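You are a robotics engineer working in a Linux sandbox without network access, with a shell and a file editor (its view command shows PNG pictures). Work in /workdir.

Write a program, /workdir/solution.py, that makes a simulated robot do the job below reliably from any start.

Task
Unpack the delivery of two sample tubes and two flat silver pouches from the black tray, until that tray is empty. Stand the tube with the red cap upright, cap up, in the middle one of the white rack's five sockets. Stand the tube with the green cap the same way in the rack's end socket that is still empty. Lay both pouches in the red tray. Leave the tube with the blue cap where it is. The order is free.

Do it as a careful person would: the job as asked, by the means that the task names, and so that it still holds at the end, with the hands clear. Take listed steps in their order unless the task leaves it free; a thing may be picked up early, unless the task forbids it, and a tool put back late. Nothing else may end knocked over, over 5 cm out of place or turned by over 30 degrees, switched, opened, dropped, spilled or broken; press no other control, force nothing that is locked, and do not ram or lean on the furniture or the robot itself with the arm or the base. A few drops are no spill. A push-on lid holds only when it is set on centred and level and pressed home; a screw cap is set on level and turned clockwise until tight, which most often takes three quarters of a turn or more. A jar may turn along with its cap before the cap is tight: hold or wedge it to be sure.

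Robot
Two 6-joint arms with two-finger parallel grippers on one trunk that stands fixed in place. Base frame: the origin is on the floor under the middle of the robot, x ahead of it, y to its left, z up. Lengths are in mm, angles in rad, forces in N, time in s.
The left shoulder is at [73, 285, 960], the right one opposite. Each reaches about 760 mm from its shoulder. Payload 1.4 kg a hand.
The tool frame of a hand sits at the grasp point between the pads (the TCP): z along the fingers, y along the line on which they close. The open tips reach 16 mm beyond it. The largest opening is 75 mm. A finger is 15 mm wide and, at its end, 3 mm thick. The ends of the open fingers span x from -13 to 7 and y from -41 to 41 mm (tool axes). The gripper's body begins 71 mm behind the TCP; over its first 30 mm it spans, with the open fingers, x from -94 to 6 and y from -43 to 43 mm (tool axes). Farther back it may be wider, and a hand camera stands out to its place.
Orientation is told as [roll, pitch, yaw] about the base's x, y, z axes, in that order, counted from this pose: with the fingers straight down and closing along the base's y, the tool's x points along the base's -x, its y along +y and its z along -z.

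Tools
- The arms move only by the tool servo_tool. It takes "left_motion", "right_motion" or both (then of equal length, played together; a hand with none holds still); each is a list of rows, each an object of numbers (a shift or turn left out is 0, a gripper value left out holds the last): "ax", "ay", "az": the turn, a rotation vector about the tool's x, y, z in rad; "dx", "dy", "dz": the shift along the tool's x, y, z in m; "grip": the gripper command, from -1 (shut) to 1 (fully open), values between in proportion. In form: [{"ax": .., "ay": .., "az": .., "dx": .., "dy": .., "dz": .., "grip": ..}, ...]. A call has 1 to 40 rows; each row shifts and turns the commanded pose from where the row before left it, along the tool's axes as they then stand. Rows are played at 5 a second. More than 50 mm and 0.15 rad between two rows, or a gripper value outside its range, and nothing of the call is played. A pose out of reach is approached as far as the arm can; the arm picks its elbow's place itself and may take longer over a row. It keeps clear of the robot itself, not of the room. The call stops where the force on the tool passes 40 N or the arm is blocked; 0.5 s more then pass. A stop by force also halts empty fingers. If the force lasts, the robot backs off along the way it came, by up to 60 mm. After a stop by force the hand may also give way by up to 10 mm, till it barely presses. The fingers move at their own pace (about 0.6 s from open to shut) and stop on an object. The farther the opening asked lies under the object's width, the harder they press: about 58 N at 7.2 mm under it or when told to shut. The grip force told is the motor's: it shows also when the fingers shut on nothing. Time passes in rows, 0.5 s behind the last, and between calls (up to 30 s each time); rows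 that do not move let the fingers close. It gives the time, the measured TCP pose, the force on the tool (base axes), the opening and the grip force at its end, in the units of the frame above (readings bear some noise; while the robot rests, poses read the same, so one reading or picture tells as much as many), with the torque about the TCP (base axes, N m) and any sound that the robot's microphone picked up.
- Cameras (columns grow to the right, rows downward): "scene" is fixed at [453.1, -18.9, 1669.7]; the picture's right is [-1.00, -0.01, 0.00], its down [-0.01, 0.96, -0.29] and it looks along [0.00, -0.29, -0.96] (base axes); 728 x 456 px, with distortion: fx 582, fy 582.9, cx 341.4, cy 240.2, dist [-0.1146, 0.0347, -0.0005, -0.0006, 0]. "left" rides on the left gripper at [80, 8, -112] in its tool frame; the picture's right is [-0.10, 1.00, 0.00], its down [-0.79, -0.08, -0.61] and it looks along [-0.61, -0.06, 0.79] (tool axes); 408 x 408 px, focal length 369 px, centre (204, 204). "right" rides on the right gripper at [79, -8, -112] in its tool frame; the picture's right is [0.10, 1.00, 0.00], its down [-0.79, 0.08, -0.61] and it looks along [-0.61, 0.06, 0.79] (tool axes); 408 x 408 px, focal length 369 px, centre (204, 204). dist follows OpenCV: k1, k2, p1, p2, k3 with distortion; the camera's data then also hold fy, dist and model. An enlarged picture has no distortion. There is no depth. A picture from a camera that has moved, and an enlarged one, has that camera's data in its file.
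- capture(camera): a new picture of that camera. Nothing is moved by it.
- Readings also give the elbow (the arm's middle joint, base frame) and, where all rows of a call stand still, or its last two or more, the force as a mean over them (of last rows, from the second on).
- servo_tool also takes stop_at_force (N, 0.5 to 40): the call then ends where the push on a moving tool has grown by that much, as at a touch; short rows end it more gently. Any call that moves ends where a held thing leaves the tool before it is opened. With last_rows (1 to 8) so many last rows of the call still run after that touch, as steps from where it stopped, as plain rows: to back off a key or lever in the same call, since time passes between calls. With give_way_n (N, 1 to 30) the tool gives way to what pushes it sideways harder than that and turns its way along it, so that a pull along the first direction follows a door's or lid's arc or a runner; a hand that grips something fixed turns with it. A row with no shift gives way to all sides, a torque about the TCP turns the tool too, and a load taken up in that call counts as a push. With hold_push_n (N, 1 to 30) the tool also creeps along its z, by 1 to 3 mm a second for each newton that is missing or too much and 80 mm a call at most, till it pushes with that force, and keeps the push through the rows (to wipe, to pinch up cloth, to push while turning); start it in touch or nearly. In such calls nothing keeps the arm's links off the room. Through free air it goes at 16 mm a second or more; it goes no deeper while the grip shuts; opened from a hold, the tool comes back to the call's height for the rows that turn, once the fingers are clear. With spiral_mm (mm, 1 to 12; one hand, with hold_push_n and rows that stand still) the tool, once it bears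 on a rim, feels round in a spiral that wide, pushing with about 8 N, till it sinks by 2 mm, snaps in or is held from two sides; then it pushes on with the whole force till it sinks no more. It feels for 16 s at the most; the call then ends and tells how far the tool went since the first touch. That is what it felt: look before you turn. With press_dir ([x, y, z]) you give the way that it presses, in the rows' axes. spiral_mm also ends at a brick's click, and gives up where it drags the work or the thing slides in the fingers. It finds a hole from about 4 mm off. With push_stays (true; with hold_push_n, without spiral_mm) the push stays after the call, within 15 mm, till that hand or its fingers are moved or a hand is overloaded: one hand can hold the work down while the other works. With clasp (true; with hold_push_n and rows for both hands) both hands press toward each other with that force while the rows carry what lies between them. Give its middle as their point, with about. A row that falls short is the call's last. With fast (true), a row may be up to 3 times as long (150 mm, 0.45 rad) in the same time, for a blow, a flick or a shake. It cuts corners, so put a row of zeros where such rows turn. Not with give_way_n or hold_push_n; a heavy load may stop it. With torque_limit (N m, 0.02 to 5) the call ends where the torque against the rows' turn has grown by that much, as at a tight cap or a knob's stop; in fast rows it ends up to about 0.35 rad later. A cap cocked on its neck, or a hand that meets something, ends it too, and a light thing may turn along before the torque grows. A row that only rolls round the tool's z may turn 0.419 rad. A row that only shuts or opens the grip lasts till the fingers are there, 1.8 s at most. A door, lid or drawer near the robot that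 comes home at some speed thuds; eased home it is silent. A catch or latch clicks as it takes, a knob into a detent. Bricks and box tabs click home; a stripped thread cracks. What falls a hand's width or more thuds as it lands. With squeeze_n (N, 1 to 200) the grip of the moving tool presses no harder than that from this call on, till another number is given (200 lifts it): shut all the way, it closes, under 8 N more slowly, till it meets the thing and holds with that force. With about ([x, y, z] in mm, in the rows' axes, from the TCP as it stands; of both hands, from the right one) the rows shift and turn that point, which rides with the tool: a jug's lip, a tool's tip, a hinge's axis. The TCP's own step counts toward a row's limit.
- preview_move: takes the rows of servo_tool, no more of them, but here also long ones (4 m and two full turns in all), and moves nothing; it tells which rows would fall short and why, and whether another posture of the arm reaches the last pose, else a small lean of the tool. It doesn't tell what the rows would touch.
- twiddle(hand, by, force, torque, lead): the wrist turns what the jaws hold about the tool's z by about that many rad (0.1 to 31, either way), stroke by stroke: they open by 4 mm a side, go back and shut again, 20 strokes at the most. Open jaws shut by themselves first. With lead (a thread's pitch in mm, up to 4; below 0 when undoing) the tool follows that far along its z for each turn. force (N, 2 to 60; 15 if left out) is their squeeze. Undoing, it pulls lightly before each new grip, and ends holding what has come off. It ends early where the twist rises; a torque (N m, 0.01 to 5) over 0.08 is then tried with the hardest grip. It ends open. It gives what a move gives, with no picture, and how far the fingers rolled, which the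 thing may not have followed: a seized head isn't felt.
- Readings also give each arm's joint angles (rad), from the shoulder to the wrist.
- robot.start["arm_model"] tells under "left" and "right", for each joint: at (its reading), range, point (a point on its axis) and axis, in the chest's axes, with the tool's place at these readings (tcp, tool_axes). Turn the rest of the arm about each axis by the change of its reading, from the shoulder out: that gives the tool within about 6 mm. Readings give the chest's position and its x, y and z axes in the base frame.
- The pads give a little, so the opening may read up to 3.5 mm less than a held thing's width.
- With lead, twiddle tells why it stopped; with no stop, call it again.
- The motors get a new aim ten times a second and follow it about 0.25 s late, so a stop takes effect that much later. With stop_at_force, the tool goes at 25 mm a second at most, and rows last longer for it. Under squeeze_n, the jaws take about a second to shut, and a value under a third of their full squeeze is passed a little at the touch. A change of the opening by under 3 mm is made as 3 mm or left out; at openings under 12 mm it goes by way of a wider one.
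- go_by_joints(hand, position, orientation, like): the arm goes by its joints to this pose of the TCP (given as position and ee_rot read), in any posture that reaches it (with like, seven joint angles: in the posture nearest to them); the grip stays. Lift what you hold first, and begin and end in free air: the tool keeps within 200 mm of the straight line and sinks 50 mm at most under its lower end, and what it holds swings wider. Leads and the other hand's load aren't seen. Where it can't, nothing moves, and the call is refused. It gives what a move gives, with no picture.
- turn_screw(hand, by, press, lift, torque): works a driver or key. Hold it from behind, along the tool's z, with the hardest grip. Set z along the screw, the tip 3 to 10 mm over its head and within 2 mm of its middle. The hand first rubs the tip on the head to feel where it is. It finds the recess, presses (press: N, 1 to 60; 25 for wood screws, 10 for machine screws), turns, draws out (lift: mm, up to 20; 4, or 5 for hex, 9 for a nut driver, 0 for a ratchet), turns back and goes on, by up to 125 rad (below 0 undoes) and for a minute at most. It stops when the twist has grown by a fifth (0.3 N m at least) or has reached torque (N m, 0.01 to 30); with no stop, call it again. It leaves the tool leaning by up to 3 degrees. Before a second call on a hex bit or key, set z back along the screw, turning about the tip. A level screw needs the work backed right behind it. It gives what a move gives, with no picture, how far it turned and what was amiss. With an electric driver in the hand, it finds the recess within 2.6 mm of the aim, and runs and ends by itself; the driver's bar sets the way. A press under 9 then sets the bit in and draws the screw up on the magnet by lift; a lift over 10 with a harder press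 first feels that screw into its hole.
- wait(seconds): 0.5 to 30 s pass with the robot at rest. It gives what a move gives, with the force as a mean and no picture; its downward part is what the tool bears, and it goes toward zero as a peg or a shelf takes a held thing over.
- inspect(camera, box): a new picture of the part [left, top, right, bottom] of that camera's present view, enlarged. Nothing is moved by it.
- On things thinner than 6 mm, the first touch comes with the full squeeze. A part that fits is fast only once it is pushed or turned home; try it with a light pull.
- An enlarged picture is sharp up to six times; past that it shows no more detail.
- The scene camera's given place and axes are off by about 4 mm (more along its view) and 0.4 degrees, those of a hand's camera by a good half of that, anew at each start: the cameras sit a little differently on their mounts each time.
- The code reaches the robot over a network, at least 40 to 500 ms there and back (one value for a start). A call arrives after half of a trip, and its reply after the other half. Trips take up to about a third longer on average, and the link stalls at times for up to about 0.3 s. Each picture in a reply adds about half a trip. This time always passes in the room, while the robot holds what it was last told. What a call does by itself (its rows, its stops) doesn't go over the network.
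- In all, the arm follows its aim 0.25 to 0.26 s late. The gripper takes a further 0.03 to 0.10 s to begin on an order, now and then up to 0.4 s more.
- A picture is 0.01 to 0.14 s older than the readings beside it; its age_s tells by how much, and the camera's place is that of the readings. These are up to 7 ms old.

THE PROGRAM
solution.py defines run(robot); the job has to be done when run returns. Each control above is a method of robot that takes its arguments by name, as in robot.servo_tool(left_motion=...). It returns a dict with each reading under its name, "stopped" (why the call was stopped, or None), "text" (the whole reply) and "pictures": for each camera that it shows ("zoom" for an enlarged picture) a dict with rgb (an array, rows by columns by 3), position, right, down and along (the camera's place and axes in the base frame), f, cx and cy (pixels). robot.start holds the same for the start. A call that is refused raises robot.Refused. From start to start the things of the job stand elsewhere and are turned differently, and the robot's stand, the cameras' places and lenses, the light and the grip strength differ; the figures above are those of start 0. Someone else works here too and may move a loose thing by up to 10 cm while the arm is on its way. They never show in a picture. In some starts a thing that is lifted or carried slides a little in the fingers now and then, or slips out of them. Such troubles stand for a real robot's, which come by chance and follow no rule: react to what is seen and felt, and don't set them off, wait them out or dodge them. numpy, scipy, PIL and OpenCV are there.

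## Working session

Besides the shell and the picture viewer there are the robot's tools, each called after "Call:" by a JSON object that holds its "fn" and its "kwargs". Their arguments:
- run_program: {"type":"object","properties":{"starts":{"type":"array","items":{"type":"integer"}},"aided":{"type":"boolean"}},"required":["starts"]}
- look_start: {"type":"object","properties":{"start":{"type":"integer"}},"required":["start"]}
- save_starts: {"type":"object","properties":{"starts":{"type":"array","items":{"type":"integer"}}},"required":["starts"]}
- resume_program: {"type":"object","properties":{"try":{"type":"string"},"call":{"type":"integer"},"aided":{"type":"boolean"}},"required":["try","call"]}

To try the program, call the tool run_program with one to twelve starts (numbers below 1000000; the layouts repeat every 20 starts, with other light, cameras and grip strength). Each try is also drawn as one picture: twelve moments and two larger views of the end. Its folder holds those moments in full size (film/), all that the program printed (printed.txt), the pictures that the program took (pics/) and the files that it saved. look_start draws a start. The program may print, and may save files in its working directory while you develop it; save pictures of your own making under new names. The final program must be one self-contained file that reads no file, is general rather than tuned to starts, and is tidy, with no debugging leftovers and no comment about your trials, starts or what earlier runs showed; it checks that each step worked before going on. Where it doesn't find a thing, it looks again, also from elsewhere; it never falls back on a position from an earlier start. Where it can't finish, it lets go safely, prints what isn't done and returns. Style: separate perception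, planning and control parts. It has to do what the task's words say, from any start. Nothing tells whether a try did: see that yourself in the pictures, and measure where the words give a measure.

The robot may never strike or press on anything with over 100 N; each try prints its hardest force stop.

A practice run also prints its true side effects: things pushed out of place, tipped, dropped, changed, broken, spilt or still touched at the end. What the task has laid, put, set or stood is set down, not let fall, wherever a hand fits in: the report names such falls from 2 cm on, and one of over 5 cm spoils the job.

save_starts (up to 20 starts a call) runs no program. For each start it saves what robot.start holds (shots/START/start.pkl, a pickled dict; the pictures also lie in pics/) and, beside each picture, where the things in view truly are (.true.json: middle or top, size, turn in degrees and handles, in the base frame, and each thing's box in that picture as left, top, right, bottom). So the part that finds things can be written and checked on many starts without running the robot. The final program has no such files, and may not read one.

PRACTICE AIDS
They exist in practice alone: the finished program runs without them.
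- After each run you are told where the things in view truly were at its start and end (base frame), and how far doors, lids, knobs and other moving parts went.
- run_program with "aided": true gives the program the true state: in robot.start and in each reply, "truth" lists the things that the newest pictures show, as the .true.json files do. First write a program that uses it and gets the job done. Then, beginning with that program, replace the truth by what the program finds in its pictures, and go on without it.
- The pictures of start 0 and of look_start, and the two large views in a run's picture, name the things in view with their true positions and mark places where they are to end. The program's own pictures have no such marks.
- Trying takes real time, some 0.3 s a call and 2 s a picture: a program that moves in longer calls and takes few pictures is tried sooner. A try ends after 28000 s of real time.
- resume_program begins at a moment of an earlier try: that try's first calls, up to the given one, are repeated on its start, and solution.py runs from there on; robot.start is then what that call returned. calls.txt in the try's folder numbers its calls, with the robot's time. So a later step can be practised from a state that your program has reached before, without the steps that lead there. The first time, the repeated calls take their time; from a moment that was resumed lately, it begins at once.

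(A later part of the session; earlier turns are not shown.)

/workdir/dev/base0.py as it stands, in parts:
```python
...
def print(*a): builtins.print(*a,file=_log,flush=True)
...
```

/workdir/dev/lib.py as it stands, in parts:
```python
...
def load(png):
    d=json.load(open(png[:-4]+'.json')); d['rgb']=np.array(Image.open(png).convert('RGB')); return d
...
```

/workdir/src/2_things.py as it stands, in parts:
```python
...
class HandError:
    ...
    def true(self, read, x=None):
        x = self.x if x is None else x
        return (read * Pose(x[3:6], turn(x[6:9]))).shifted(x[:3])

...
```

```bash
cd /workdir && cat src/2_things.py src/3_plan.py
```

```text
# ----------------------------------------------------------------------------
# Perception: tubes, pouches and the hand's true pose
# ----------------------------------------------------------------------------

def cap_blobs(view, colour, z, hidden=None):
    """Places on level z of the patches that may be a cap of this colour, likeliest first."""
    mask = view.coloured(colour) & (view.usable > 0)
    if hidden is not None:
        mask &= ~hidden
    mask = cv2.morphologyEx(mask.astype(np.uint8), cv2.MORPH_OPEN, np.ones((3, 3), np.uint8))
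    _, _, stats, centres = cv2.connectedComponentsWithStats(mask)
    blobs = []
    for (_, _, width, height, area), centre in zip(stats[1:], centres[1:] + 0.5):
        point = view.on_level(centre, z)
        size = 2 * CAP_RADIUS * view.focal[0] / view.pose.inner(point)[2]
        fullness = area / (np.pi / 4 * size ** 2)
        if 0.25 < fullness < 2.6 and max(width, height) < 2.2 * size and area > 0.4 * width * height:
            blobs.append((abs(np.log(fullness)), point))
    return [point for _, point in sorted(blobs, key=lambda b: b[0])]


def fit_standing_tube(view, colour, foot, rise=1.0):
    """The pose of a tube that stands near foot, and the share of its cap's outline that fits."""
    to_camera = view.pose.inverse()
    size = CAP_RADIUS * view.focal[0] / view.pose.inner(foot + UP * CAP_MIDDLE)[2]
    fit = fit_shapes(view, [CAPS[colour]], lambda x: [to_camera * Pose(x)], foot,
                     spread(10, 10, rise), (max(4, int(size / 2)), 4, 3, 3))
    return Pose(fit.x), (fit.shares[0] if fit.sought[0] > 20 else 0.0)


def learn_filling(view, tube):
    axis = tube.outer([[0, 0, z] for z in range(12, 42, 2)])
    pixels = view.project(axis)
    seen = view.sees(pixels)
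    pixels = pixels[seen] if seen.any() else pixels
    view.learn_channel("filling", np.median(view.sample(view.rgb, pixels[None])[0], axis=0))


def fit_held_tube(view, colour, tool, held, fresh=False):
    """The pose in the hand of a tube last known at held; None if its cap isn't there.

    Unless the grip is fresh, the last pose is kept where the picture doesn't speak against it.
    """
    to_camera = view.pose.inverse() * tool
    cap = held.outer(UP * CAP_MIDDLE)
    across = np.cross([0, 1, 0], held.axis)

    def in_hand(x):
        turned = turn(x[3] * across + [0, x[4], 0]) @ held.R
        middle = cap + x[0] * across + [0, x[1], 0] + x[2] * held.axis
        return Pose(middle - turned @ UP * CAP_MIDDLE, turned)

    def attempt(shapes, covariance, reaches, guess):
        learn_filling(view, tool * in_hand(guess))
        return fit_shapes(view, shapes, lambda x: [to_camera * in_hand(x)] * len(shapes),
                          np.zeros(5), covariance, reaches, guess)

    whole = [CAPS[colour], FILLING_SIDES, FILLING_END]
    same = attempt(whole, spread(0.05, 0.05, 0.05, 0.03 * DEG, 0.03 * DEG), (3,), np.zeros(5))
    if not fresh and same.shares[0] > 0.75 and same.shares[2] > 0.6:
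        return held
    for slide in ((1.5, 1.5, 1.5) if fresh else (0.5, 1.0, 4.0), (6.0, 3.0, 8.0)):
        centred = attempt(whole[:1], spread(*slide, 0.1 * DEG, 0.1 * DEG), (24, 16, 10, 5, 3), np.zeros(5))
        if centred.shares[0] > 0.65:
            break
    if centred.shares[0] < 0.45:
        note("cap lost", shares=centred.shares, x=centred.x)
        return None
    fits = [attempt(whole, spread(*slide, 2 * DEG, 10 * DEG), (8, 5, 3, 3),
                    centred.x + [0, 0, 0, 0, pitch * DEG]) for pitch in (0, -5, 5, -10, 10, -16, 16, -24, 24)]
    best = max(fits, key=lambda fit: fit.shares.sum() - 0.5 * abs(fit.x[4]))
    note("refit", same=same.shares, best=best.shares, x=best.x[:3], r=best.x[3:] / DEG)
    if best.shares[2] > max(0.6, same.shares[2] + (-0.1 if fresh else 0.3)):
        return in_hand(best.x)
    return held if same.shares[0] > 0.75 else in_hand(centred.x)


def pouch_pattern(x, y):
    depth = inset(x, y, *POUCH_HALF)
    return (depth > 0), (depth < -1) & (depth > -12)


def silver(view, plan):
    """Evidence, from -1 to 1, that a spot of the plan shows foil or label."""
    red, green, blue = cv2.split(np.log(plan.redraw(view.rgb) + 8))
    bright = np.percentile(green[plan.seen], 90)
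    grey = np.minimum(blue - red + 0.14, blue - green + 0.11)
    lettering = (blue - red > 0.5) & (blue - green > 0.45)
    evidence = np.clip(np.minimum(4 * (green - bright + 0.7), 20 * grey), -1, 1)
    evidence[lettering] = 1
    size = int(7 / plan.step) | 1
    return cv2.morphologyEx(evidence, cv2.MORPH_CLOSE, np.ones((size, size), np.uint8))


def find_pouches(view, z, region, hidden=None, most=2):
    """Poses (x along the length) of the pouches that lie on level z, with their scores."""
    plan = Plan(view, z, region, 2.5)
    if hidden is not None:
        plan.seen &= plan.redraw(hidden) < 0.5
    if plan.seen.sum() < 100:
        return []
    evidence = silver(view, plan)
    pouches = []
    for _ in range(most):
        score, pose = plan.best_match(evidence, pouch_pattern, 100, np.arange(-90, 90, 3) * DEG)
        local = pose.inner(np.stack([plan.x, plan.y, np.full_like(plan.x, z)], -1))
        depth = inset(local[..., 0], local[..., 1], *POUCH_HALF)
        covered = (evidence[(depth > 0) & plan.seen] > 0).sum() * plan.step ** 2 / (4 * POUCH_HALF.prod())
        if covered < 0.3:
            break
        pouches.append((pose, covered, score))
        evidence[depth > -4] = -0.3
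    return pouches


def mask_own_fingers(view, opening):
    """Strike the gripper out of a hand camera's picture."""
    w, scale = opening, view.usable.shape[1] / 408
    parts = [[(218 - 1.32 * w, 138 - 0.09 * w), (216 - 1.38 * w, 320), (80 - 2.2 * w, 320),
              (100 - 2.0 * w, 268 - 0.2 * w), (168 - 1.41 * w, 200 - 0.3 * w),
              (203 - 1.32 * w, 135 - 0.09 * w)],
             [(204 + 1.3 * w, 138 + 0.1 * w), (198 + 1.25 * w, 190), (196 + 1.3 * w, 380),
              (340 + 2.0 * w, 380), (322 + 1.5 * w, 285), (250 + 1.4 * w, 198 + 0.05 * w),
              (219 + 1.32 * w, 137 + 0.12 * w)],
             [(0, 305), (330 - 1.5 * w, 318), (335 - 1.5 * w, 358), (408, 365), (408, 408), (0, 408)]]
    for part in parts:
        cv2.fillPoly(view.usable, [(np.array(part) * scale).astype(np.int32)], 0)


class HandError:
    """How the hand's true pose differs from its reading.

    x holds a shift in the base frame, and a shift and a turn in the tool's frame.
    """

    def __init__(self):
        self.x = np.zeros(9)
        self.covariance = spread(6, 6, 8, 4, 4, 4, *[3 * DEG] * 3)
        self.seen_at = None

    def true(self, read, x=None):
        x = self.x if x is None else x
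        return (read * Pose(x[3:6], turn(x[6:9]))).shifted(x[:3])

    def read(self, true):
        return true.shifted(-self.x[:3]) * Pose(self.x[3:6], turn(self.x[6:9])).inverse()

    def loosened(self, read):
        """The covariance after the arm has gone on to this pose."""
        if self.seen_at is None:
            return self.covariance
        way = min(np.linalg.norm(read.p - self.seen_at.p), 300)
        angle = min(read.angle_to(self.seen_at), 1.5)
        shift, rotation = 0.4 + 0.008 * way + 2 * angle, (0.1 + 0.001 * way + 0.8 * angle) * DEG
        return self.covariance + spread(*[shift] * 3, 0.1, 0.1, 0.1, *[rotation] * 3)

    def update(self, view, read, mount, fixtures, free):
        """Learn from the fixtures' edges in a hand picture.

        Gives each fixture's refitted pose, the share of its visible outline that fits, and
        the count of outline points in view.
        """
        names = list(fixtures)
        covariance = np.zeros((9 + 3 * len(names),) * 2)
        covariance[:9, :9] = self.loosened(read)
        covariance[9:, 9:] = spread(*[1.0, 1.0, 0.3 * DEG] * len(names))
        mean = np.r_[self.x, np.zeros(3 * len(names))]

        def poses(x):
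            return [Pose.flat(*(fixtures[n].p + [dx, dy, 0]), fixtures[n].yaw + dyaw)
                    for n, (dx, dy, dyaw) in zip(names, x[9:].reshape(-1, 3))]

        def place(x):
            to_camera = (self.true(read, x) * mount).inverse()
            return [to_camera * pose for pose in poses(x)]

        def attempt(guess, reaches):
            return fit_shapes(view, [FIXTURES[n] for n in names], place, mean, covariance,
                              reaches, guess, [free[n] for n in names])

        def merit(fit):
            return fit.matched.sum() - 0.4 * fit.sought.sum()

        if self.seen_at is None:
            guesses = self.rough_guesses(view, names, place, mean)
        else:
            guesses = [mean + np.eye(len(mean))[i] * s for i in range(3) for s in (-4, 4)]
        fits = [attempt(mean, (5, 3, 3)), attempt(mean, (12, 8, 5, 3, 3))]
        if self.seen_at is None or max(f.matched.sum() / max(f.sought.sum(), 1) for f in fits) < 0.7:
            fits += [attempt(guess, (10, 6, 4, 3, 3)) for guess in guesses]
        fit = max(fits, key=merit)
        good = fit.matched.sum() > max(25, 0.5 * fit.sought.sum())
        if good:
            self.x, self.covariance, self.seen_at = fit.x[:9], fit.covariance[:9, :9], read
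        return good, {n: found for n, found in zip(names, zip(poses(fit.x), fit.shares, fit.sought))}

    @staticmethod
    def rough_guesses(view, names, place, mean):
        """The errors, out of a coarse grid, under which the fixtures' outlines fit best."""
        blurred = [cv2.GaussianBlur(view.channel(FIXTURES[n].channel), (0, 0), 5) for n in names]
        outlines = [FIXTURES[n].edges(local.inner(np.zeros(3))) for n, local in zip(names, place(mean))]
        scored = []
        angles = np.arange(-6, 6.1, 2) * DEG
        for roll in angles:
            for pitch in np.arange(-9, 9.1, 1.5) * DEG:
                for yaw in angles:
                    x = mean.copy()
                    x[6:9] = roll, pitch, yaw
                    score = 0.0
                    for image, local, (points, normals, _) in zip(blurred, place(x), outlines):
                        pixels = view.pixels(local.outer([points - 3 * normals, points + 3 * normals]))
                        inner, outer = view.sample(image, pixels)
                        score += np.clip(inner - outer, -0.3, 0.3)[view.sees(pixels).all(0)].sum()
                    scored.append((score, x))
        guesses = [x for _, x in sorted(scored, key=lambda s: -s[0])[:6]]
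        sideways = [np.eye(len(mean))[i] * s for i in (0, 1) for s in (-10, 10)]
        return guesses + [x + shift for x in [mean] + guesses[:2] for shift in sideways]


# ----------------------------------------------------------------------------
# Planning
# ----------------------------------------------------------------------------

FINGERTIPS = np.array([-3.0, 0.0, 16.0])
FULL_OPENING = 75.0


def hand_pose(point, heading, tilt, roll=0.0):
    """The hand at a point, its fingers leaning from straight down by tilt toward heading."""
    return Pose(np.array(point, float),
                turn(UP * heading) @ turn([0, -tilt, 0]) @ FINGERS_DOWN @ turn(UP * roll))


class Reach:
    """The kinematics of one arm."""
    LIMIT_MARGIN, LEAST_ELBOW, EASY_ELBOW = 0.07, 0.45, 0.8

    def __init__(self, start, side):
        model = start["arm_model"][side]
        chest = Pose(np.array(start["chest position"], float), np.array(start["chest axes"], float).T)
        self.joints = [i for i, axis in enumerate(model["axis"]) if np.linalg.norm(axis) > 0.5]
        self.home = np.array(model["at"])[self.joints]
        self.points = chest.outer(np.array(model["point"])[self.joints])
        self.axes = unit(np.array(model["axis"])[self.joints] @ chest.R.T)
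        self.tool = chest * Pose(np.array(model["tcp"], float),
                                 turn(turn_vector(np.array(model["tool_axes"], float).T)))
        self.limits = np.array(model["range"])[self.joints] + [self.LIMIT_MARGIN, -self.LIMIT_MARGIN]
        self.limits[2, 0] = self.LEAST_ELBOW
        self.shoulder = self.points[0]

    def outward(self, point):
        return bearing(point - self.shoulder)

    def forward(self, angles):
        """The tool's pose and the Jacobian."""
        link, points, axes = Pose(np.zeros(3)), [], []
        for point, axis, angle in zip(self.points, self.axes, angles - self.home):
            points.append(link.outer(point))
            axes.append(link.R @ axis)
            turned = turn(axis * angle)
            link = link * Pose(point - turned @ point, turned)
        tool, axes = link * self.tool, np.array(axes)
        return tool, np.vstack([np.cross(axes, tool.p - np.array(points)).T, axes.T])

    def solve(self, pose, angles=None):
        """Joint angles that reach the pose well within the limits, or None."""
        angles = np.clip(self.home if angles is None else angles, *self.limits.T)
        scale, last = np.array([1, 1, 1, 200, 200, 200]), np.inf
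        for _ in range(40):
            tool, jacobian = self.forward(angles)
            error = np.r_[pose.p - tool.p, turn_vector(pose.R @ tool.R.T)] * scale
            size = np.linalg.norm(error)
            if size < 0.3:
                return angles
            if abs(last - size) < 0.01:
                break
            jacobian, last = jacobian * scale[:, None], size
            step = np.linalg.solve(jacobian.T @ jacobian + 25 * np.eye(6), jacobian.T @ error)
            angles = np.clip(angles + step * min(1, 0.5 / np.abs(step).max()), *self.limits.T)
        return None

    def comfortable(self, pose):
        """Whether the pose is reached with room to spare for corrections."""
        angles = self.solve(pose)
        return (angles is not None and angles[2] > self.EASY_ELBOW
                and np.minimum(angles - self.limits[:, 0], self.limits[:, 1] - angles).min() > 0.06)


def hand_spheres(opening):
    """Balls (x, y, z, radius in the tool's frame) that together cover the hand."""
    finger = [(-8, 2, 13, 3), (2, 2, 13, 3), (-3, 2, 1, 8), (-6, 4, -14, 10), (-12, 6, -32, 14),
              (-24, 6, -52, 20)]
    fingers = [(x, side * (opening / 2 + y), z, radius) for x, y, z, radius in finger for side in (-1, 1)]
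    body = [(x, y, -90, 22) for x in (-76, -44, -12) for y in (-34, 0, 34)]
    camera_and_wrist = [(84, -8, -120, 26), (45, -4, -125, 16), (-44, 0, -135, 40), (-60, 0, -180, 55),
                        (-44, 0, -240, 45)]
    return np.array(fingers + body + camera_and_wrist, float)


def tube_spheres(tube):
    return np.array([[*tube.outer(UP * z), CAP_RADIUS] for z in np.linspace(10, TUBE_LENGTH - 8, 7)])


class Room:
    """What the hand and its load have to keep clear of."""

    def __init__(self, bench, fixtures, tubes):
        self.bench, self.fixtures = bench, fixtures
        self.balls = np.vstack([np.zeros((0, 4))] + [tube_spheres(tube) for tube in tubes])

    def gap(self, pose, spheres):
        """The least distance between anything and balls that ride with this pose."""
        centres = pose.outer(spheres[:, :3])
        distances = [centres[:, 2] - self.bench]
        distances += [FIXTURES[name].distance(at.inner(centres)) for name, at in self.fixtures.items()]
        distances += [np.linalg.norm(centres - ball[:3], axis=1) - ball[3] for ball in self.balls]
        return float((np.min(distances, axis=0) - spheres[:, 3]).min())

    def way_gap(self, poses, spheres):
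        gaps = []
        for a, b in zip(poses, poses[1:]):
            steps = 2 + int(np.linalg.norm(b.p - a.p) / 10 + a.angle_to(b) / 0.08)
            gaps += [self.gap(a.toward(b, share), spheres) for share in np.linspace(0, 1, steps)]
        return min(gaps)


HEADING_OFFSETS = np.array([0, -12, 12, -25, 25, -40, 40, -55, 55, -75, 75]) * DEG
TUBE_OPENING, CAP_DEPTH = 50.0, 6.0


def hand_on_tube(foot, heading, tilt):
    """The hand round the cap of an upright tube."""
    hand = hand_pose(foot + UP * CAP_MIDDLE, heading, tilt)
    return hand.shifted(hand.axis * CAP_DEPTH)


def hand_for_upright(held, foot, heading):
    """The hand that holds its tube upright with the foot at this place."""
    hand = hand_pose(foot, heading, 0.0)
    turned = swing(hand.R @ held.axis, UP) @ hand.R
    return Pose(foot - turned @ held.p, turned)


def hand_on_spot(spot, heading, tilt):
    """The hand with both fingertips level with a spot, one on either side of it."""
    hand = hand_pose(spot, heading, tilt)
    return hand.shifted(-hand.R @ FINGERTIPS + UP * 5 * abs(np.sin(tilt)))


class Planner:
    """Chooses hand poses that the arm reaches and that touch nothing else."""

    def __init__(self, reach, error):
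        self.reach, self.error = reach, error

    def reaches(self, *poses):
        return all(self.reach.comfortable(self.error.read(pose)) for pose in poses)

    def upright_heading(self, room, hand_at, foot, rise):
        """A heading with which hand_at(foot, heading) can come down from rise above, or None."""
        for least_gap in (10, 3):
            for heading in self.reach.outward(foot) + HEADING_OFFSETS:
                hand = hand_at(foot, heading)
                above = hand.shifted(UP * rise)
                if (room.way_gap([above, hand], hand_spheres(TUBE_OPENING)) > least_gap
                        and self.reaches(above, hand)):
                    return heading
        return None

    def tube_grasp(self, room, foot, goal):
        """Heading and tilt with which a standing tube can be taken and stood at goal."""
        for tilt in np.arange(16, 47, 3) * DEG:
            def hand_at(place, heading):
                return hand_on_tube(place, heading, tilt)
            if self.upright_heading(room, hand_at, goal, 55) is not None:
                heading = self.upright_heading(room, hand_at, foot, 55)
                if heading is not None:
                    return heading, tilt
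        return None

    def pinch(self, room, pouch, opening):
        """Heading and tilt for pinching a pouch, best with the fingers closing along it."""
        outward = self.reach.outward(pouch.p)
        headings = [outward + wrap(pouch.yaw + angle - outward, np.pi) for angle in (np.pi / 2, 0)]
        headings = [h for h in headings if abs(h - outward) < 70 * DEG] + list(outward + HEADING_OFFSETS)
        for heading in headings:
            for tilt in np.arange(4, 45, 2) * DEG:
                hand = hand_on_spot(pouch.p, heading, tilt)
                above = hand.shifted(UP * 70)
                if (room.way_gap([above, hand.shifted(UP * 4)], hand_spheres(opening)) > 3
                        and self.reaches(hand, above)):
                    return heading, tilt
        return None

    def laying(self, room, spot, headings, tilt, opening):
        """The hand that lays its pouch on a spot, with one of the headings and nearly this tilt."""
        choices = []
        for heading in headings:
            for new_tilt in np.arange(-20, 45, 4) * DEG:
                hand = hand_on_spot(spot, heading, new_tilt)
                overhang = hand.outer(hand_spheres(opening)[:, :3])[:, 1].max() - spot[1]
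                choices.append((abs(new_tilt - tilt) / DEG + 0.5 * max(overhang - 70, 0), hand))
        for _, hand in sorted(choices, key=lambda c: c[0]):
            above = hand.shifted(UP * 110)
            if (room.way_gap([above, hand.shifted(UP * 10)], hand_spheres(opening)) > 10
                    and self.reaches(hand, above)):
                return hand
        return None

    @staticmethod
    def way_over(room, start, end, spheres):
        """Waypoints from start to end that rise as far as needed to keep clear."""
        height = max(start.p[2], end.p[2])
        needed = min(room.gap(start, spheres), room.gap(end, spheres), 14) - 2
        if room.way_gap([start, end], spheres) >= needed:
            return [end]
        for rise in range(0, 130, 15):
            over = [start.at_height(height + rise), end.at_height(height + rise)]
            if room.way_gap(over, spheres) >= 12:
                break
        return over + [end]
```

```bash
cd /workdir && cat src/4_control.py src/5_job.py
```

```text
# ----------------------------------------------------------------------------
# Control
# ----------------------------------------------------------------------------

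class Trouble(Exception):
    """A step didn't work out."""


class Arm:
    """Moves one hand through true poses and keeps track of the commanded one."""

    def __init__(self, robot, side):
        self.robot, self.side = robot, side
        self.reply = robot.start
        self.reach = Reach(robot.start, side)
        self.error = HandError()
        self.aim = self.reading
        self.asked_opening = self.opening

    def _value(self, name):
        return self.reply[f"{self.side}_{name}"]

    @property
    def reading(self):
        roll, pitch, yaw = self._value("ee_rot")
        return Pose(np.array(self._value("position"), float),
                    turn(UP * yaw) @ turn([0, pitch, 0]) @ turn([roll, 0, 0]) @ FINGERS_DOWN)

    @property
    def pose(self):
        return self.error.true(self.reading)

    @property
    def target(self):
        return self.error.true(self.aim)

    @property
    def opening(self):
        return float(self._value("gripper_width"))

    @property
    def grip_force(self):
        return float(self._value("grasp_force"))

    def play(self, aims, openings=None, **options):
        """Command a row for each aim; gives the reason if the robot stopped early."""
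        for first in range(0, len(aims), 40):
            rows, before = [], self.aim
            for i, aim in enumerate(aims[first:first + 40], first):
                step = before.inverse() * aim
                values = np.r_[step.p / 1000, turn_vector(step.R)]
                rows.append(dict(zip(("dx", "dy", "dz", "ax", "ay", "az"), map(float, values))))
                if openings is not None:
                    self.asked_opening = float(np.clip(openings[i], 0, FULL_OPENING))
                    rows[-1]["grip"] = 2 * self.asked_opening / FULL_OPENING - 1
                before = aim
            self.reply = self.robot.servo_tool(**{f"{self.side}_motion": rows}, **options)
            self.aim = self.reading if self.reply["stopped"] else before
            if self.reply["stopped"]:
                return self.reply["stopped"]
            if "out of reach" in self.reply["text"]:
                self.aim = self.reading
                return "out of reach"
        return None

    def move(self, *poses, pace=30.0, opening=None, **options):
        """Go through the poses in straight lines, by about pace mm a row, and come to rest."""
        aims, before = [], self.aim
        for pose in poses:
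            goal = self.error.read(pose)
            rows = max(np.linalg.norm(goal.p - before.p) / pace, before.angle_to(goal) / 0.1)
            rows = int(np.ceil(rows + 0.5))
            shares = np.arange(1, rows + 1) / rows
            shares -= 0.35 * np.sin(2 * np.pi * shares) / (2 * np.pi)
            aims += [before.toward(goal, share) for share in shares]
            before = goal
        aims.append(before)
        return self.play(aims, None if opening is None else [opening] * len(aims), **options)

    def led(self, pose):
        """The command that brings the hand to this pose if it goes on trailing as it does now."""
        here, target = self.pose, self.target
        return Pose(pose.p + target.p - here.p, target.R @ here.R.T @ pose.R)

    def grip(self, opening, rows=3, **options):
        openings = np.linspace(self.asked_opening, opening, rows + 1)[1:]
        return self.play([self.aim] * (rows + 1), list(openings) + [opening], **options)


# ----------------------------------------------------------------------------
# The job
# ----------------------------------------------------------------------------

def note(*items, **named):
    pass


class Lookout:
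    """Takes the pictures and keeps the places of the things."""

    def __init__(self, robot, arm):
        self.robot, self.arm = robot, arm
        self.mount = arm.reading.inverse() * View(robot.start["pictures"][arm.side]).pose
        x, y, z = arm.reach.shoulder
        self.region = (x + 200, y - 600), (x + 820, y + 450)
        self.heights = z + np.arange(-300, -40, 30)
        self.bench, self.fixtures, self.tubes, self.pouches = None, {}, {}, []

    def scene(self):
        return View(self.robot.capture(camera="scene")["pictures"]["scene"])

    def room(self, without=None):
        return Room(self.bench, self.fixtures, [t for c, t in self.tubes.items() if c != without])

    def floor_under(self, point):
        for name, pose in self.fixtures.items():
            if inset(*pose.inner(point)[:2], *FIXTURES[name].half) > 0:
                return self.bench + FIXTURES[name].FLOOR
        return self.bench

    def socket(self, number):
        """The middle of a socket's floor, counted from the middle one away from the blue tube."""
        rack = self.fixtures["rack"]
        side = -np.sign(rack.inner(self.tubes["blue"].p)[0])
        return rack.outer([side * number * RACK.PITCH, 0, RACK.FLOOR])

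    def covered(self, view, names, margin=3):
        mask = np.zeros(view.usable.shape, bool)
        for name in names:
            if name in self.fixtures:
                mask |= view.silhouette(self.fixtures[name].outer(FIXTURES[name].hull), margin)
        return mask

    def survey(self):
        view = self.scene()
        first = self.bench is None
        if first:
            self.bench = find_bench(view, self.region, self.heights)
        found = {n: find_fixture(view, s, self.bench, self.region) for n, s in FIXTURES.items()}
        self.fixtures = {n: pose for n, pose in found.items() if pose}
        if first:
            self.bench, self.fixtures = refine_bench(view, self.fixtures)
        self.tubes = {}
        for colour in CAPS:
            tube = self.standing_tube(view, colour)
            if tube:
                self.tubes[colour] = tube
        self.pouches = find_pouches(view, self.bench + 12, self.region, self.covered(view, ["rack"]))
        note("survey", bench=self.bench, fixtures=self.fixtures)
        note("      ", tubes={c: t.p for c, t in self.tubes.items()}, pouches=self.pouches)

    def standing_tube(self, view, colour):
        hidden = self.covered(view, ["red tray"]) if colour == "red" else None
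        for cap in cap_blobs(view, colour, self.bench + 4 + CAP_MIDDLE, hidden)[:3]:
            tube, share = fit_standing_tube(view, colour, np.r_[cap[:2], self.floor_under(cap)])
            note("   cap", colour, tube=tube.p, share=share)
            if share > 0.6:
                return tube
        return None

    def glance(self, carried=None):
        """A hand picture, with its camera's pose corrected by the fixtures that it shows."""
        view = View(self.robot.capture(camera=self.arm.side)["pictures"][self.arm.side])
        mask_own_fingers(view, self.arm.opening)
        read = view.pose * self.mount.inverse()
        view.pose = self.arm.error.true(read) * self.mount
        clear = np.ones(view.usable.shape, bool)
        for tube in self.tubes.values():
            clear &= ~view.silhouette(tube.outer(TUBE.hull), 4)
        if carried is not None:
            clear &= ~view.silhouette((self.arm.error.true(read) * carried).outer(TUBE.hull), 4)
        free = {n: clear if n == "rack" else clear & ~self.covered(view, ["rack"]) for n in self.fixtures}
        good, seen = self.arm.error.update(view, read, self.mount, self.fixtures, free)
        view.pose = self.arm.error.true(read) * self.mount
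        note("glance", good=good, x=self.arm.error.x[:6], r=self.arm.error.x[6:] / DEG,
             seen={n: (round(s[1], 2), int(s[2])) for n, s in seen.items()})
        return view, self.arm.error.true(read), seen


class Job:
    SOCKETS = {"green": 2, "red": 0}

    def __init__(self, robot):
        self.robot = robot
        self.arm, self.idle = Arm(robot, "right"), Arm(robot, "left")
        self.lookout = Lookout(robot, self.arm)
        self.planner = Planner(self.arm.reach, self.arm.error)

    def folded(self, arm, heading, radius, rise):
        return hand_pose(arm.reach.shoulder + level(heading) * radius + UP * rise, heading, 8 * DEG)

    def go(self, *poses, **options):
        stop = self.arm.move(*poses, **options)
        if stop:
            raise Trouble(stop)

    def travel(self, goal, load=None, **options):
        spheres = hand_spheres(self.arm.asked_opening)
        if load is not None:
            spheres = np.vstack([spheres, load])
        self.go(*self.planner.way_over(self.lookout.room(), self.arm.target, goal, spheres), **options)

    def park(self):
        pose = self.folded(self.arm, -50 * DEG, 225, 70)
        if self.lookout.bench is None:
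            self.go(pose, pace=34, opening=FULL_OPENING)
        else:
            self.travel(pose, pace=34, opening=FULL_OPENING)

    def prepare(self):
        if self.idle.pose.p[1] < 150:
            self.idle.move(self.folded(self.idle, -65 * DEG, 240, 90))
        self.park()
        self.lookout.survey()
        rack = self.lookout.fixtures["rack"]
        heading = self.arm.reach.outward(rack.p)
        self.go(hand_pose(rack.p - level(heading) * 90 + UP * 180, heading, 12 * DEG))
        self.lookout.glance()

    def see_standing(self, colour):
        view, tool, _ = self.lookout.glance()
        tube = self.lookout.standing_tube(view, colour)
        if tube is None:
            raise Trouble(f"the {colour} tube isn't where it stood")
        shift = apart(tube.p, self.lookout.tubes[colour].p)
        self.lookout.tubes[colour] = tube
        if shift > 12:
            raise Trouble(f"the {colour} tube has been moved")
        return tube

    def take_tube(self, colour, goal):
        arm, lookout = self.arm, self.lookout
        tube = lookout.tubes[colour]
        plan = self.planner.tube_grasp(lookout.room(without=colour), tube.p, goal)
        if plan is None:
            raise Trouble(f"no way to grip the {colour} tube")
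        heading, tilt = plan
        note("plan", heading=heading / DEG, tilt=tilt / DEG)
        self.travel(hand_on_tube(tube.p + UP * 50 - level(heading) * 25, heading, tilt), opening=FULL_OPENING)
        grasp = hand_on_tube(self.see_standing(colour).p, heading, tilt)
        self.go(grasp.shifted(UP * 35), grasp.shifted(UP * 6), pace=15, opening=TUBE_OPENING)
        grasp = hand_on_tube(self.see_standing(colour).p, heading, tilt)
        self.go(arm.led(grasp.shifted(UP * 1.5)), pace=8)
        tube = lookout.tubes.pop(colour)
        arm.grip(0, squeeze_n=25)
        if not 16 < arm.opening < 26:
            raise Trouble(f"the fingers missed the {colour} tube")
        held, _ = self.see_held(colour, arm.pose.inverse() * tube, fresh=True)
        return held

    def see_held(self, colour, held, fresh=False):
        view, tool, seen = self.lookout.glance(held)
        held = fit_held_tube(view, colour, tool, held, fresh) if self.arm.opening > 15 else None
        if held is None:
            raise Trouble(f"the {colour} tube has slipped out")
        note("held", held=held)
        return held, seen

    def see_socket(self, colour, held):
        """The tube's pose in the hand and the middle of its socket's mouth."""
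        held, seen = self.see_held(colour, held)
        rack, share, count = seen["rack"]
        if share < 0.55:
            raise Trouble("the rack isn't where it stood")
        self.lookout.fixtures["rack"] = rack
        return held, self.lookout.socket(self.SOCKETS[colour]) + UP * SOCKET_DEPTH

    def insert_tube(self, colour, held):
        arm, lookout = self.arm, self.lookout
        mouth = lookout.socket(self.SOCKETS[colour]) + UP * SOCKET_DEPTH
        heading = self.planner.upright_heading(
            lookout.room(), lambda foot, h: hand_for_upright(held, foot, h), mouth - UP * SOCKET_DEPTH, 55)
        if heading is None:
            raise Trouble("no way to the socket")

        def over(height):
            return hand_for_upright(held, mouth + UP * height, heading)

        def foot():
            return (arm.pose * held).p - mouth

        aside = level(heading + np.sign(wrap(bearing(arm.pose.p - mouth) - heading)) * 145 * DEG) * 45
        self.go(arm.target.shifted(UP * (mouth[2] + 22 - (arm.target * held).p[2])), pace=15)
        self.travel(over(22).shifted(aside), tube_spheres(held), pace=22)
        for attempt in range(5):
            held, mouth = self.see_socket(colour, held)
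            self.go(over(30), over(7), pace=12)
            held, mouth = self.see_socket(colour, held)
            note("high", foot())
            self.go(arm.led(over(min(5, foot()[2] - 3))), pace=5)
            note("over", foot())
            if np.abs(foot()[:2]).max() < 1.8 + 0.3 * attempt:
                self.go(arm.led(over(-14)), pace=6)
                note("in", foot())
                if foot()[2] < -7:
                    break
            self.go(over(30), pace=10)
        else:
            raise Trouble("the tube won't go into its socket")
        self.go(arm.led(over(-SOCKET_DEPTH - 1)), pace=8)
        note("down", foot())
        socket = mouth - UP * SOCKET_DEPTH
        lookout.glance(held)
        arm.grip(TUBE_OPENING - 5, rows=4)
        self.go(arm.target.shifted(UP * 30), arm.target.shifted(UP * 60 - level(heading) * 15), pace=20)
        lookout.tubes[colour] = Pose(socket)
        self.see_standing(colour)

    def insist(self, *poses, **options):
        """Move on though a soft load comes and goes between the pads."""
        for _ in range(6):
            stop = self.arm.move(*poses, **options)
            if not stop or "left the tool" not in stop:
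                return stop
            poses = poses[-1:]
        return stop

    def see_pouch(self, pouch):
        view, _, _ = self.lookout.glance()
        found = find_pouches(view, pouch.p[2], around(pouch.p, 110), self.lookout.covered(view, ["rack"]), 1)
        note("pouch", was=pouch, found=found)
        return found[0][0] if found else None

    def take_pouch(self, pouch):
        arm, lookout = self.arm, self.lookout
        heading, tilt = self.planner.pinch(lookout.room(), pouch, P["w0"])
        if P.get("short"):
            heading, tilt = self.planner.pinch(lookout.room(), Pose.flat(*pouch.p, pouch.yaw + np.pi / 2), P["w0"])
        note("pinch", heading=heading / DEG, tilt=tilt / DEG)
        self.travel(hand_on_spot(pouch.p + UP * 100 - level(heading) * 50, heading, tilt), opening=FULL_OPENING)
        self.see_pouch(pouch)
        floor = np.r_[pouch.p[:2], lookout.floor_under(pouch.p)]

        def over(height):
            return hand_on_spot(floor + UP * height, heading, tilt)

        def height():
            return arm.pose.p - over(0).p

        self.go(over(55), over(20), pace=15, opening=P["w0"])
        lookout.glance()
        pressing = arm.led(over(POUCH_THICKNESS - P["press"]))
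        self.insist(pressing, pace=8)
        note("pressed", height())
        lookout.glance()
        for opening in (16, 12, 9, 6, 3):
            for _ in range(4):
                rows = max(1, int((arm.asked_opening - opening) / 8))
                if not arm.grip(opening, rows=rows, squeeze_n=200):
                    break
                arm.move(pressing)
            note("closed", height())
            if arm.grip_force > P["force"]:
                break
        lookout.glance()
        self.insist(over(110), pace=12)
        lookout.glance()
        lookout.scene()
        return wrap(heading - pouch.yaw), tilt

    def lay_pouch(self, twist, tilt, layer):
        arm, lookout = self.arm, self.lookout
        tray = lookout.fixtures["red tray"]
        spot = tray.p + UP * (Tray.FLOOR + P["lay"] + layer * POUCH_THICKNESS)
        hand = self.planner.laying(lookout.room(), spot, tray.yaw + twist + np.array([0, np.pi]), tilt, P["w0"])
        note("lay", hand=hand)
        self.insist(arm.target.at_height(lookout.bench + 200), pace=20)
        self.insist(hand.at_height(lookout.bench + 200), pace=22)
        lookout.glance()
        lookout.scene()
        self.insist(hand.shifted(UP * 45), pace=15)
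        lookout.glance()
        self.insist(arm.led(hand), pace=8)
        note("laid", arm.pose.p - hand.p)
        lookout.glance()
        arm.grip(P["w0"], rows=5)
        lookout.glance()
        self.insist(hand.shifted(UP * 110), pace=20)
        lookout.glance()

    def run(self):
        self.prepare()
        for colour, number in self.SOCKETS.items():
            try:
                self.insert_tube(colour, self.take_tube(colour, self.lookout.socket(number)))
            except Trouble as trouble:
                note("TROUBLE", trouble)
                print(trouble)
                self.lookout.scene()
                return
        self.park()
        self.lookout.survey()


def run(robot):
    Job(robot).run()
```

```bash
cd /workdir && cat dev/p2.py dev/debug.py dev/which.py dev/ps.sh dev/pl.sh dev/ends.py dev/lib.py
```

```text
P = {}
def tubes(job):
    for colour, number in job.SOCKETS.items():
        job.insert_tube(colour, job.take_tube(colour, job.lookout.socket(number)))
def snap(job, tag):
    r = job.robot.capture(camera='right')
    cv2.imwrite(f'x_{_state["n"]:03d}_{tag}.png', np.asarray(r['pictures']['right']['rgb'])[:, :, ::-1])
def touch(job, spot, heading, tilt):
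    arm = job.arm
    over = lambda h: hand_on_spot(spot + UP * h, heading, tilt)
    job.travel(over(60), opening=30); job.lookout.glance()
    job.go(over(40), over(8), pace=12); job.go(arm.led(over(-10)), pace=4)
    dz = arm.pose.p[2] - over(0).p[2]; note('touch', dz=dz)
    job.go(over(40), pace=15)
    return dz
def run(robot):
    st = which(robot)
    job = Job(robot); job.prepare(); arm, lk = job.arm, job.lookout
    tubes(job)
    for k, (pouch, _, _) in enumerate(sorted(lk.pouches, key=lambda p: p[0].p[0])):
        heading, tilt = job.planner.pinch(lk.room(), pouch, 75)
        floor = np.r_[pouch.p[:2], lk.bench + 4]
        note('pinch', heading / DEG, tilt / DEG)
        floor[2] += touch(job, floor + [0, 110, 0], heading, tilt)
        mode = {2: [('press', 50), ('centre', 75, 8, 22)], 5: [('centre', 75, 8, 22), ('centre', 75, 6, 18)], 6: [('centre', 60, 7, 16), ('corner', 70, 2, 16)], 10: [('corner', 70, 2, 20), ('edge', 60, 6, 16)]}[st][k]
        note('mode', mode)
        if mode[0] == 'corner':
            floor = floor + pouch.R @ np.array([-(69 - 20), -(47 - 20), 0]) if pouch.R[1, 0] < 0 else floor + pouch.R @ np.array([69 - 20, 47 - 20, 0])
            heading = heading - 45 * DEG
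            tilt = next(t for t in np.arange(4, 45, 2) * DEG if job.planner.reaches(hand_on_spot(floor + UP * 90, heading, t)))
        if mode[0] == 'edge':
            floor = floor + level(heading + np.pi / 2) * (69 + 8 - mode[1] / 2)
        over = lambda h: hand_on_spot(floor + UP * h, heading, tilt)
        height = lambda: arm.pose.p - over(0).p
        job.go(over(60), opening=mode[1]); job.go(over(45), over(14), pace=12); snap(job, 'above')
        if mode[0] == 'press':
            base = arm.led(over(0))
            for h in (14, 11, 8, 6, 4, 2, 0, -4, -8):
                job.insist(base.shifted(UP * h), pace=4); note('pressed', h, height()); snap(job, f'h{height()[2]:.1f}')
            job.insist(over(60)); snap(job, 'off'); continue
        job.insist(arm.led(over(mode[2])), pace=4); note('pressed', height()); snap(job, f'h{height()[2]:.1f}')
        pressing = arm.target
        for w in np.linspace(mode[1], mode[3], 4)[1:]:
            if arm.grip(w, rows=3, squeeze_n=200): arm.move(pressing); arm.grip(w, rows=1)
            note('closed', height()); snap(job, f'w{w:.0f}')
        job.insist(over(40), pace=8); snap(job, 'up40')
        job.insist(over(100), pace=12); snap(job, 'up100')
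        job.insist(over(12), pace=10); snap(job, 'down')
        arm.grip(mode[1], rows=5); job.insist(over(70), pace=15); snap(job, 'off')
    job.park(); job.lookout.survey()


# ---- development logging (not part of the final file) ----
import pickle, time, traceback
np.set_printoptions(precision=1, suppress=True, linewidth=250)
_log = open('log.txt', 'w')
_state = {'clock': 0, 'n': 0}
def _fmt(v):
    if isinstance(v, Pose): return f'<{v.p} yaw{v.yaw/DEG:.1f} z{np.round(v.axis*57.3,1)}>'
    if isinstance(v, dict): return '{' + ', '.join(f'{k}:{_fmt(x)}' for k, x in v.items()) + '}'
    if isinstance(v, (list, tuple)): return '(' + ', '.join(_fmt(x) for x in v) + ')'
    if isinstance(v, (float, np.floating)): return f'{v:.2f}'
    if isinstance(v, np.ndarray) and v.size and np.abs(v).max() <= 1: return str(np.round(v, 2).tolist())
    return str(v)
def note(*items, **named):
    _log.write(f"[{_state['clock']:.0f}s #{_state['n']}] " + ' '.join([_fmt(i) for i in items] + [f'{k}={_fmt(v)}' for k, v in named.items()]) + '\n'); _log.flush()
_calls = []
_known = []
def _changes(truth):
    for t in truth:
        if 'centre' not in t or not any(k in t['name'] for k in ('suspension', 'pouch', 'tray', 'rack')) or 'socket' in t['name']: continue
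        key = np.r_[t['centre'], t.get('tilt', 0) or 0]
        if not any(n == t['name'] and np.abs(key - k).max() < 2.5 for n, k in _known):
            _known.append((t['name'], key))
            if _state['n'] > 3: note('      TRUE', t['name'], t['centre'], 'size', t.get('size'), 'yaw', t.get('yaw'), 'tilt', t.get('tilt'), t.get('foot_top_z'))
class _Spy:
    def __init__(self, robot): self._r = robot; self.start = robot.start; self.Refused = robot.Refused; self.truth = robot.start.get('truth'); _calls.append(('start', {}, robot.start))
    def __getattr__(self, name):
        f = getattr(self._r, name)
        def call(**kw):
            r = f(**kw); _state['n'] += 1; _state['clock'] = r.get('clock', _state['clock'])
            _calls.append((name, kw, r))
            if r.get('truth'):
                self.truth = r['truth']
                if name == 'capture': _changes(r['truth'])
            return r
        return call
_play = Arm.play
def _logged_play(self, aims, openings=None, **options):
    stop = _play(self, aims, openings, **options)
    t, p = self.target, self.pose
    note('   mv', self.side[0], len(aims), 'aim', t.p, 'off', p.p - t.p, 'tilt', lean(-p.axis) / DEG, 'F', np.array(self._value('wrist_force')), 'w', self.opening, 'g', self.grip_force, stop or '',
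         *[l[:90] for l in self.reply['text'].split('\n') if 'sound' in l or 'heard' in l])
    return stop
Arm.play = _logged_play
_run = run
def run(robot):
    try:
        _run(_Spy(robot))
    except Exception:
        note(traceback.format_exc()); raise
    finally:
        pickle.dump(_calls, open('calls.pkl', 'wb'))
_CAMS = {0: [453, -19, 1670], 1: [613, -207, 1674], 2: [639, 86, 1974], 3: [434, -368, 1707], 4: [630, -484, 1657], 5: [433, -478, 1680], 6: [343, 21, 1881], 7: [445, -408, 1681], 8: [400, 33, 1653], 9: [547, 16, 1654], 10: [818, 82, 1846], 12: [592, 20, 1641], 13: [465, -469, 1686], 14: [331, 57, 1885], 15: [580, -273, 1684], 16: [649, 72, 1980], 17: [466, -424, 1673], 18: [565, -206, 2033], 19: [461, -338, 1709]}
def which(robot):
    p = np.array(robot.start['pictures']['scene']['position'])
    return min(_CAMS, key=lambda k: np.linalg.norm(p - _CAMS[k]))
#!/bin/bash
for r in "$@"; do echo == $r; python3 - $r <<'P'
import sys,re
L=open(f'/workdir/runs/{sys.argv[1]}/log.txt').read().split('\n'); out=''; last=''; on=False
for l in L:
    b=l.split('] ',1)[-1].strip()
    if b.startswith('pinch'): on=True; out+='\n'
    if not on: continue
    if b.startswith('mv'):
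        m=re.search(r'F \[(.*?)\] w (\S+) g (\S+)(.*)',b); last=f'w{float(m[2]):.0f} g{float(m[3]):.1f} Fz{m[1].replace(","," ").split()[-1]}'
        if m[4].strip(): out+=' !'+('LEFT' if 'left the' in m[4] else m[4].strip()[:40])
    elif b.startswith(('closed','pressed','laid')): out+=' | '+b+' '+last
    elif b.startswith('TRUE'): out+=' | '+re.sub(r'TRUE (\w+ )?(\w+) (\(.*?\)).*',r'T\2\3',b).replace('.00','')
    elif b.startswith(('pinch','touch','mode','TROUBLE','lay')): out+=' | '+b
print(re.sub(' +',' ',out))
P
done
#!/bin/bash
# short pouch log
sed -n '/pinch/,$p' runs/$1/log.txt | grep -a -v -E "glance|cap |survey|tubes=" | sed -e 's/stopped in row \([0-9]*\) (right hand): the held.*/LEFT\1/' -e 's/aim \[[^]]*\]//' -e 's/TRUE sample pouch/TP/' -e 's/yaw None tilt None//' | tr -s ' ' | cut -c1-${2:-130}
import sys,glob
exec(open('/workdir/dev/lib.py').read())
ims=[]
for run in sys.argv[1:]:
    f=sorted(glob.glob(f'/workdir/runs/{run}/pics/*_scene.png'))[-1]; v=View(load(f))
    c=pickle.load(open(f'/workdir/runs/{run}/calls.pkl','rb'))
    st=int(run.split('start')[1])%20; b=true_fix(st)['black tray'].p
    pl=Plan(v,750,((b[0]-190,b[1]-170),(b[0]+170,b[1]+500)),1.25)
    im=pl.redraw(np.asarray(load(f)['rgb'],np.float32))[::-1].copy().clip(0,255).astype('u1'); cv2.putText(im,run,(3,14),0,.5,(255,255,0)); ims.append(im)
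save('/tmp/m.png',np.hstack(ims))
import glob, os, pickle, json, sys, time
from PIL import Image
for _f in sorted(glob.glob('/workdir/src/*.py')): exec(compile(open(_f).read(),_f,'exec'))
np.set_printoptions(precision=2, suppress=True, linewidth=200)
def load(png):
    d=json.load(open(png[:-4]+'.json')); d['rgb']=np.array(Image.open(png).convert('RGB')); return d
def save(p,a): Image.fromarray(np.clip(a,0,255).astype('u1')).save(p)
NAMES={'tube rack':'rack','accessory tray':'black tray','tested tray':'red tray'}
def true_fix(st):
    return {NAMES[t['name']]:Pose.flat(*t['centre'][:2],740,t['yaw']*DEG) for t in json.load(open(f'/workdir/shots/{st}/pics/000_scene.true.json'))['things'] if t['name'] in NAMES}
def start(st): return pickle.load(open(f'/workdir/shots/{st}/start.pkl','rb'))
STARTS=[i for i in range(20) if i!=11]
def overlay(view,items,s=2):
    im=cv2.resize(view.rgb.clip(0,255).astype('u1'),None,fx=s,fy=s,interpolation=cv2.INTER_CUBIC)
    for shape,pose in items:
        P=pose.outer(shape.edges(pose.inner(view.pose.p))[0])
        for u in view.project(P): cv2.circle(im,tuple((u*s-.5).round().astype(int).tolist()),1,(255,255,0),-1)
    return im
class Replay:
    """Feeds the recorded replies of a run back."""
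    def __init__(self, run):
        self.calls = pickle.load(open(f'/workdir/runs/{run}/calls.pkl','rb')); self.start = self.calls[0][2]; self.i = 0
    def __getattr__(self, name):
        def call(**kw):
            self.i += 1; assert self.calls[self.i][0] == name, (self.i, name, self.calls[self.i][0]); return self.calls[self.i][2]
        return call
def glances(run):
    """Replays the looks of a run: yields (index, view, tool, seen, lookout, truth)."""
    r = Replay(run); arm = Arm(r,'right'); lk = Lookout(r,arm)
    for i,(name,kw,rep) in enumerate(r.calls):
        if i == 0: continue
        if name == 'capture':
            r.i = i-1
            if kw['camera']=='scene':
                if lk.bench is None: lk.survey()
            else:
                v,tool,seen = lk.glance(); yield i,v,tool,seen,lk,rep.get('truth')
        elif 'right_position' in rep: arm.reply = rep
```

```bash
cd /workdir && ls runs && ls runs/010_start10 && dev/ps.sh 010_start10 010_start6 010_start5 010_start2 && python3 - <<'P'
import json
for t in json.load(open('/workdir/shots/0/pics/000_scene.true.json'))['things']:
    if 'pouch' in t['name'] or 'tray' in t['name']: print(t)
P
```

```text
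002_start0
003_start0
004_start0
004_start3
005_start0
006_start0
006_start3
007_start0
007_start2
007_start6
007_start9
008_start0
008_start1
008_start2
008_start3
008_start4
008_start5
008_start6
008_start9
009_start0
009_start1
009_start2
009_start5
009_start6
009_start9
010_start10
010_start2
010_start5
010_start6
calls.pkl
calls.txt
film
film.png
log.txt
pics
printed.txt
solution.py
x_050_above.png
x_052_h2.1.png
x_054_w53.png
x_056_w37.png
x_058_w20.png
x_060_up40.png
x_062_up100.png
x_064_down.png
x_067_off.png
x_075_above.png
x_077_h4.6.png
x_079_w45.png
x_081_w31.png
x_083_w16.png
x_085_up40.png
x_087_up100.png
x_089_down.png
x_092_off.png
== 010_start10

 | pinch -0.00 4.00 | touch dz=-1.70 | mode (corner, 70, 2, 20) | pressed [ 0.7 -0.5 2.1] w70 g0.0 Fz1.9 | closed [ 0.6 -0.7 1.9] w53 g0.1 Fz1.8 | closed [ 1.4 -1.3 2.2] w35 g0.4 Fz2.2 | closed [ 0. -0.9 2.3] w20 g0.8 Fz2.4 | Tpouch(425, -591, 754) | Tpouch(424, -589, 763) | Tpouch(399, -582, 763) | Tpouch(398, -583, 759) | Tpouch(401, -567, 758)
 | pinch 6.00 34.00 | touch dz=-1.49 | mode (edge, 60, 6, 16) | pressed [0. 0.6 4.6] w60 g0.1 Fz2.1 | closed [-0.7 1.1 3.3] w46 g0.4 Fz1.5 | closed [0. 0.7 3.5] w29 g0.1 Fz1.0 | Tpouch(554, -595, 751) | closed [0. 0.5 4. ] w14 g0.7 Fz1.3 | Tpouch(554, -589, 753) | Tpouch(551, -586, 752)
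== 010_start6

 | pinch 0.00 4.00 | touch dz=0.04 | mode (centre, 60, 7, 16) | pressed [ 0.2 -0.6 6.2] w60 g0.0 Fz1.4 | closed [-0.1 1.1 4.4] w46 g0.0 Fz1.1 | Tpouch(426, -603, 750) | closed [-0.4 0.8 4.4] w31 g0.3 Fz2.7 | Tpouch(427, -608, 750) | closed [-0.5 0.8 4.4] w16 g1.2 Fz2.2 | Tpouch(425, -606, 753) | Tpouch(419, -602, 753)
 | pinch 6.00 34.00 | touch dz=-1.24 | mode (corner, 70, 2, 16) | pressed [ 1.1 -0.1 4.2] w70 g0.1 Fz2.9 | closed [ 0.6 -0.8 3.8] w52 g0.0 Fz2.1 | closed [ 1.3 -2.1 3.4] w34 g0.0 Fz1.6 | closed [ 4.7 -2.5 3.7] w16 g0.1 Fz1.4 | Ttray(493, -549, 754) | Tpouch(551, -597, 750)
== 010_start5

 | pinch -0.00 4.00 | touch dz=0.17 | mode (centre, 75, 8, 22) | pressed [ 0.4 -0.5 9.3] w75 g0.1 Fz2. | closed [-2.4 1.6 5.1] w58 g0.0 Fz1.1 | closed [-2.5 1.5 4.7] w39 g0.1 Fz1. | Tpouch(424, -545, 750) | closed [-2. 1.5 4.9] w22 g0.0 Fz1. | Tpouch(424, -542, 750)
 | pinch 6.00 22.00 | touch dz=0.51 | mode (centre, 75, 6, 18) | pressed [-0.1 0. 5.9] w74 g0.1 Fz1.8 | closed [0.9 0. 5.2] w55 g0.4 Fz1.4 | closed [ 1.3 -0.6 4.9] w37 g0.5 Fz1.5 | Tpouch(553, -547, 755) | closed [ 2.7 -0.6 6.4] w18 g1.0 Fz1.4 | Tpouch(542, -543, 756)
== 010_start2

 | pinch 0.00 4.00 | touch dz=3.45 | mode (press, 50) | pressed 14 [-0.4 1.3 10.8] w50 g0.0 Fz-1. | pressed 11 [-0.9 0.9 8.5] w50 g0.1 Fz1.1 | pressed 8 [-0.7 1.2 6.2] w50 g0.0 Fz1.1 | pressed 6 [-0.8 0.7 5.4] w50 g0.0 Fz2.5 | pressed 4 [-0.7 0.9 5.3] w50 g0.0 Fz3.4 | pressed 2 [-0.7 0.8 5.1] w50 g0.1 Fz3.8 | pressed 0 [-0.6 0.9 5. ] w50 g0.1 Fz3.6 | pressed -4 [-0.6 0.7 4.2] w50 g0.1 Fz7.4 | pressed -8 [-0.1 0.3 3.8] w50 g0.1 Fz6.3
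 | pinch 6.00 22.00 | touch dz=2.86 | mode (centre, 75, 8, 22) | pressed [-0.8 0.4 6.6] w75 g0.1 Fz2.7 | closed [-0.8 0.6 5.6] w57 g0.2 Fz0.6 | Tpouch(554, -549, 753) | closed [-0.8 0.5 5.6] w38 g1.2 Fz2.4 | closed [-0.7 0.4 5.8] w22 g0.2 Fz1.9 | Tpouch(554, -551, 756) | Tpouch(551, -548, 765) | Tpouch(534, -544, 755) | Tpouch(536, -559, 753)
{'name': 'sample pouch', 'centre': [475.0, -550.0, 750.0], 'corners': [[525.0, -481.0, 753.0], [426.0, -481.0, 754.0], [425.0, -619.0, 754.0], [524.0, -619.0, 753.0]], 'top_z': 756.0, 'box': [296, 68, 356, 138]}
{'name': 'tested tray', 'centre': [508.0, -150.0, 755.0], 'size': [180.0, 140.0, 30.0], 'yaw': 94.0, 'tilt': 0, 'foot_top_z': [740.0, 770.0], 'box': [255, 267, 351, 388]}
{'name': 'sample pouch', 'centre': [605.0, -550.0, 750.0], 'corners': [[647.0, -476.0, 753.0], [549.0, -487.0, 754.0], [563.0, -624.0, 754.0], [661.0, -614.0, 753.0]], 'top_z': 756.0, 'box': [222, 66, 286, 139]}
{'name': 'accessory tray', 'centre': [540.0, -500.0, 754.0], 'size': [280.0, 300.0, 28.0], 'yaw': 0.0, 'tilt': 0, 'foot_top_z': [740.0, 768.0], 'box': [201, 49, 370, 209]}
```

View /workdir/start0/pics/000_scene.png

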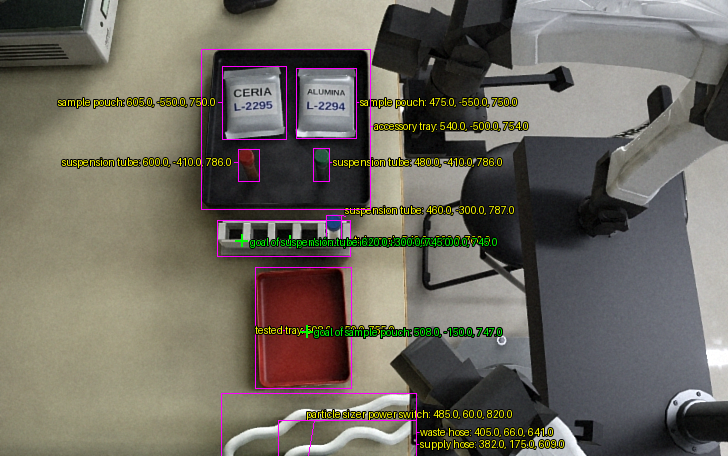

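```bash
cd /workdir && cat dev/mont.py && python3 dev/mont.py /tmp/m.png 4 1.0 runs/010_start10/x_05* runs/010_start10/x_06[0247]*
```

```text
import sys
from PIL import Image, ImageDraw
out=sys.argv[1]; cols=int(sys.argv[2]); sc=float(sys.argv[3]); fs=sys.argv[4:]
ims=[Image.open(f).convert('RGB') for f in fs]
w=int(max(i.width for i in ims)*sc); h=int(max(i.height for i in ims)*sc)
W=Image.new('RGB',(w*cols,h*((len(ims)+cols-1)//cols)))
for k,(i,f) in enumerate(zip(ims,fs)):
    i=i.resize((int(i.width*sc),int(i.height*sc)),Image.LANCZOS)
    d=ImageDraw.Draw(i); d.text((3,3),'/'.join(f.split('/')[-3:]).replace('pics/','').replace('.png',''),fill=(255,255,0))
    W.paste(i,((k%cols)*w,(k//cols)*h))
W.save(out)
```

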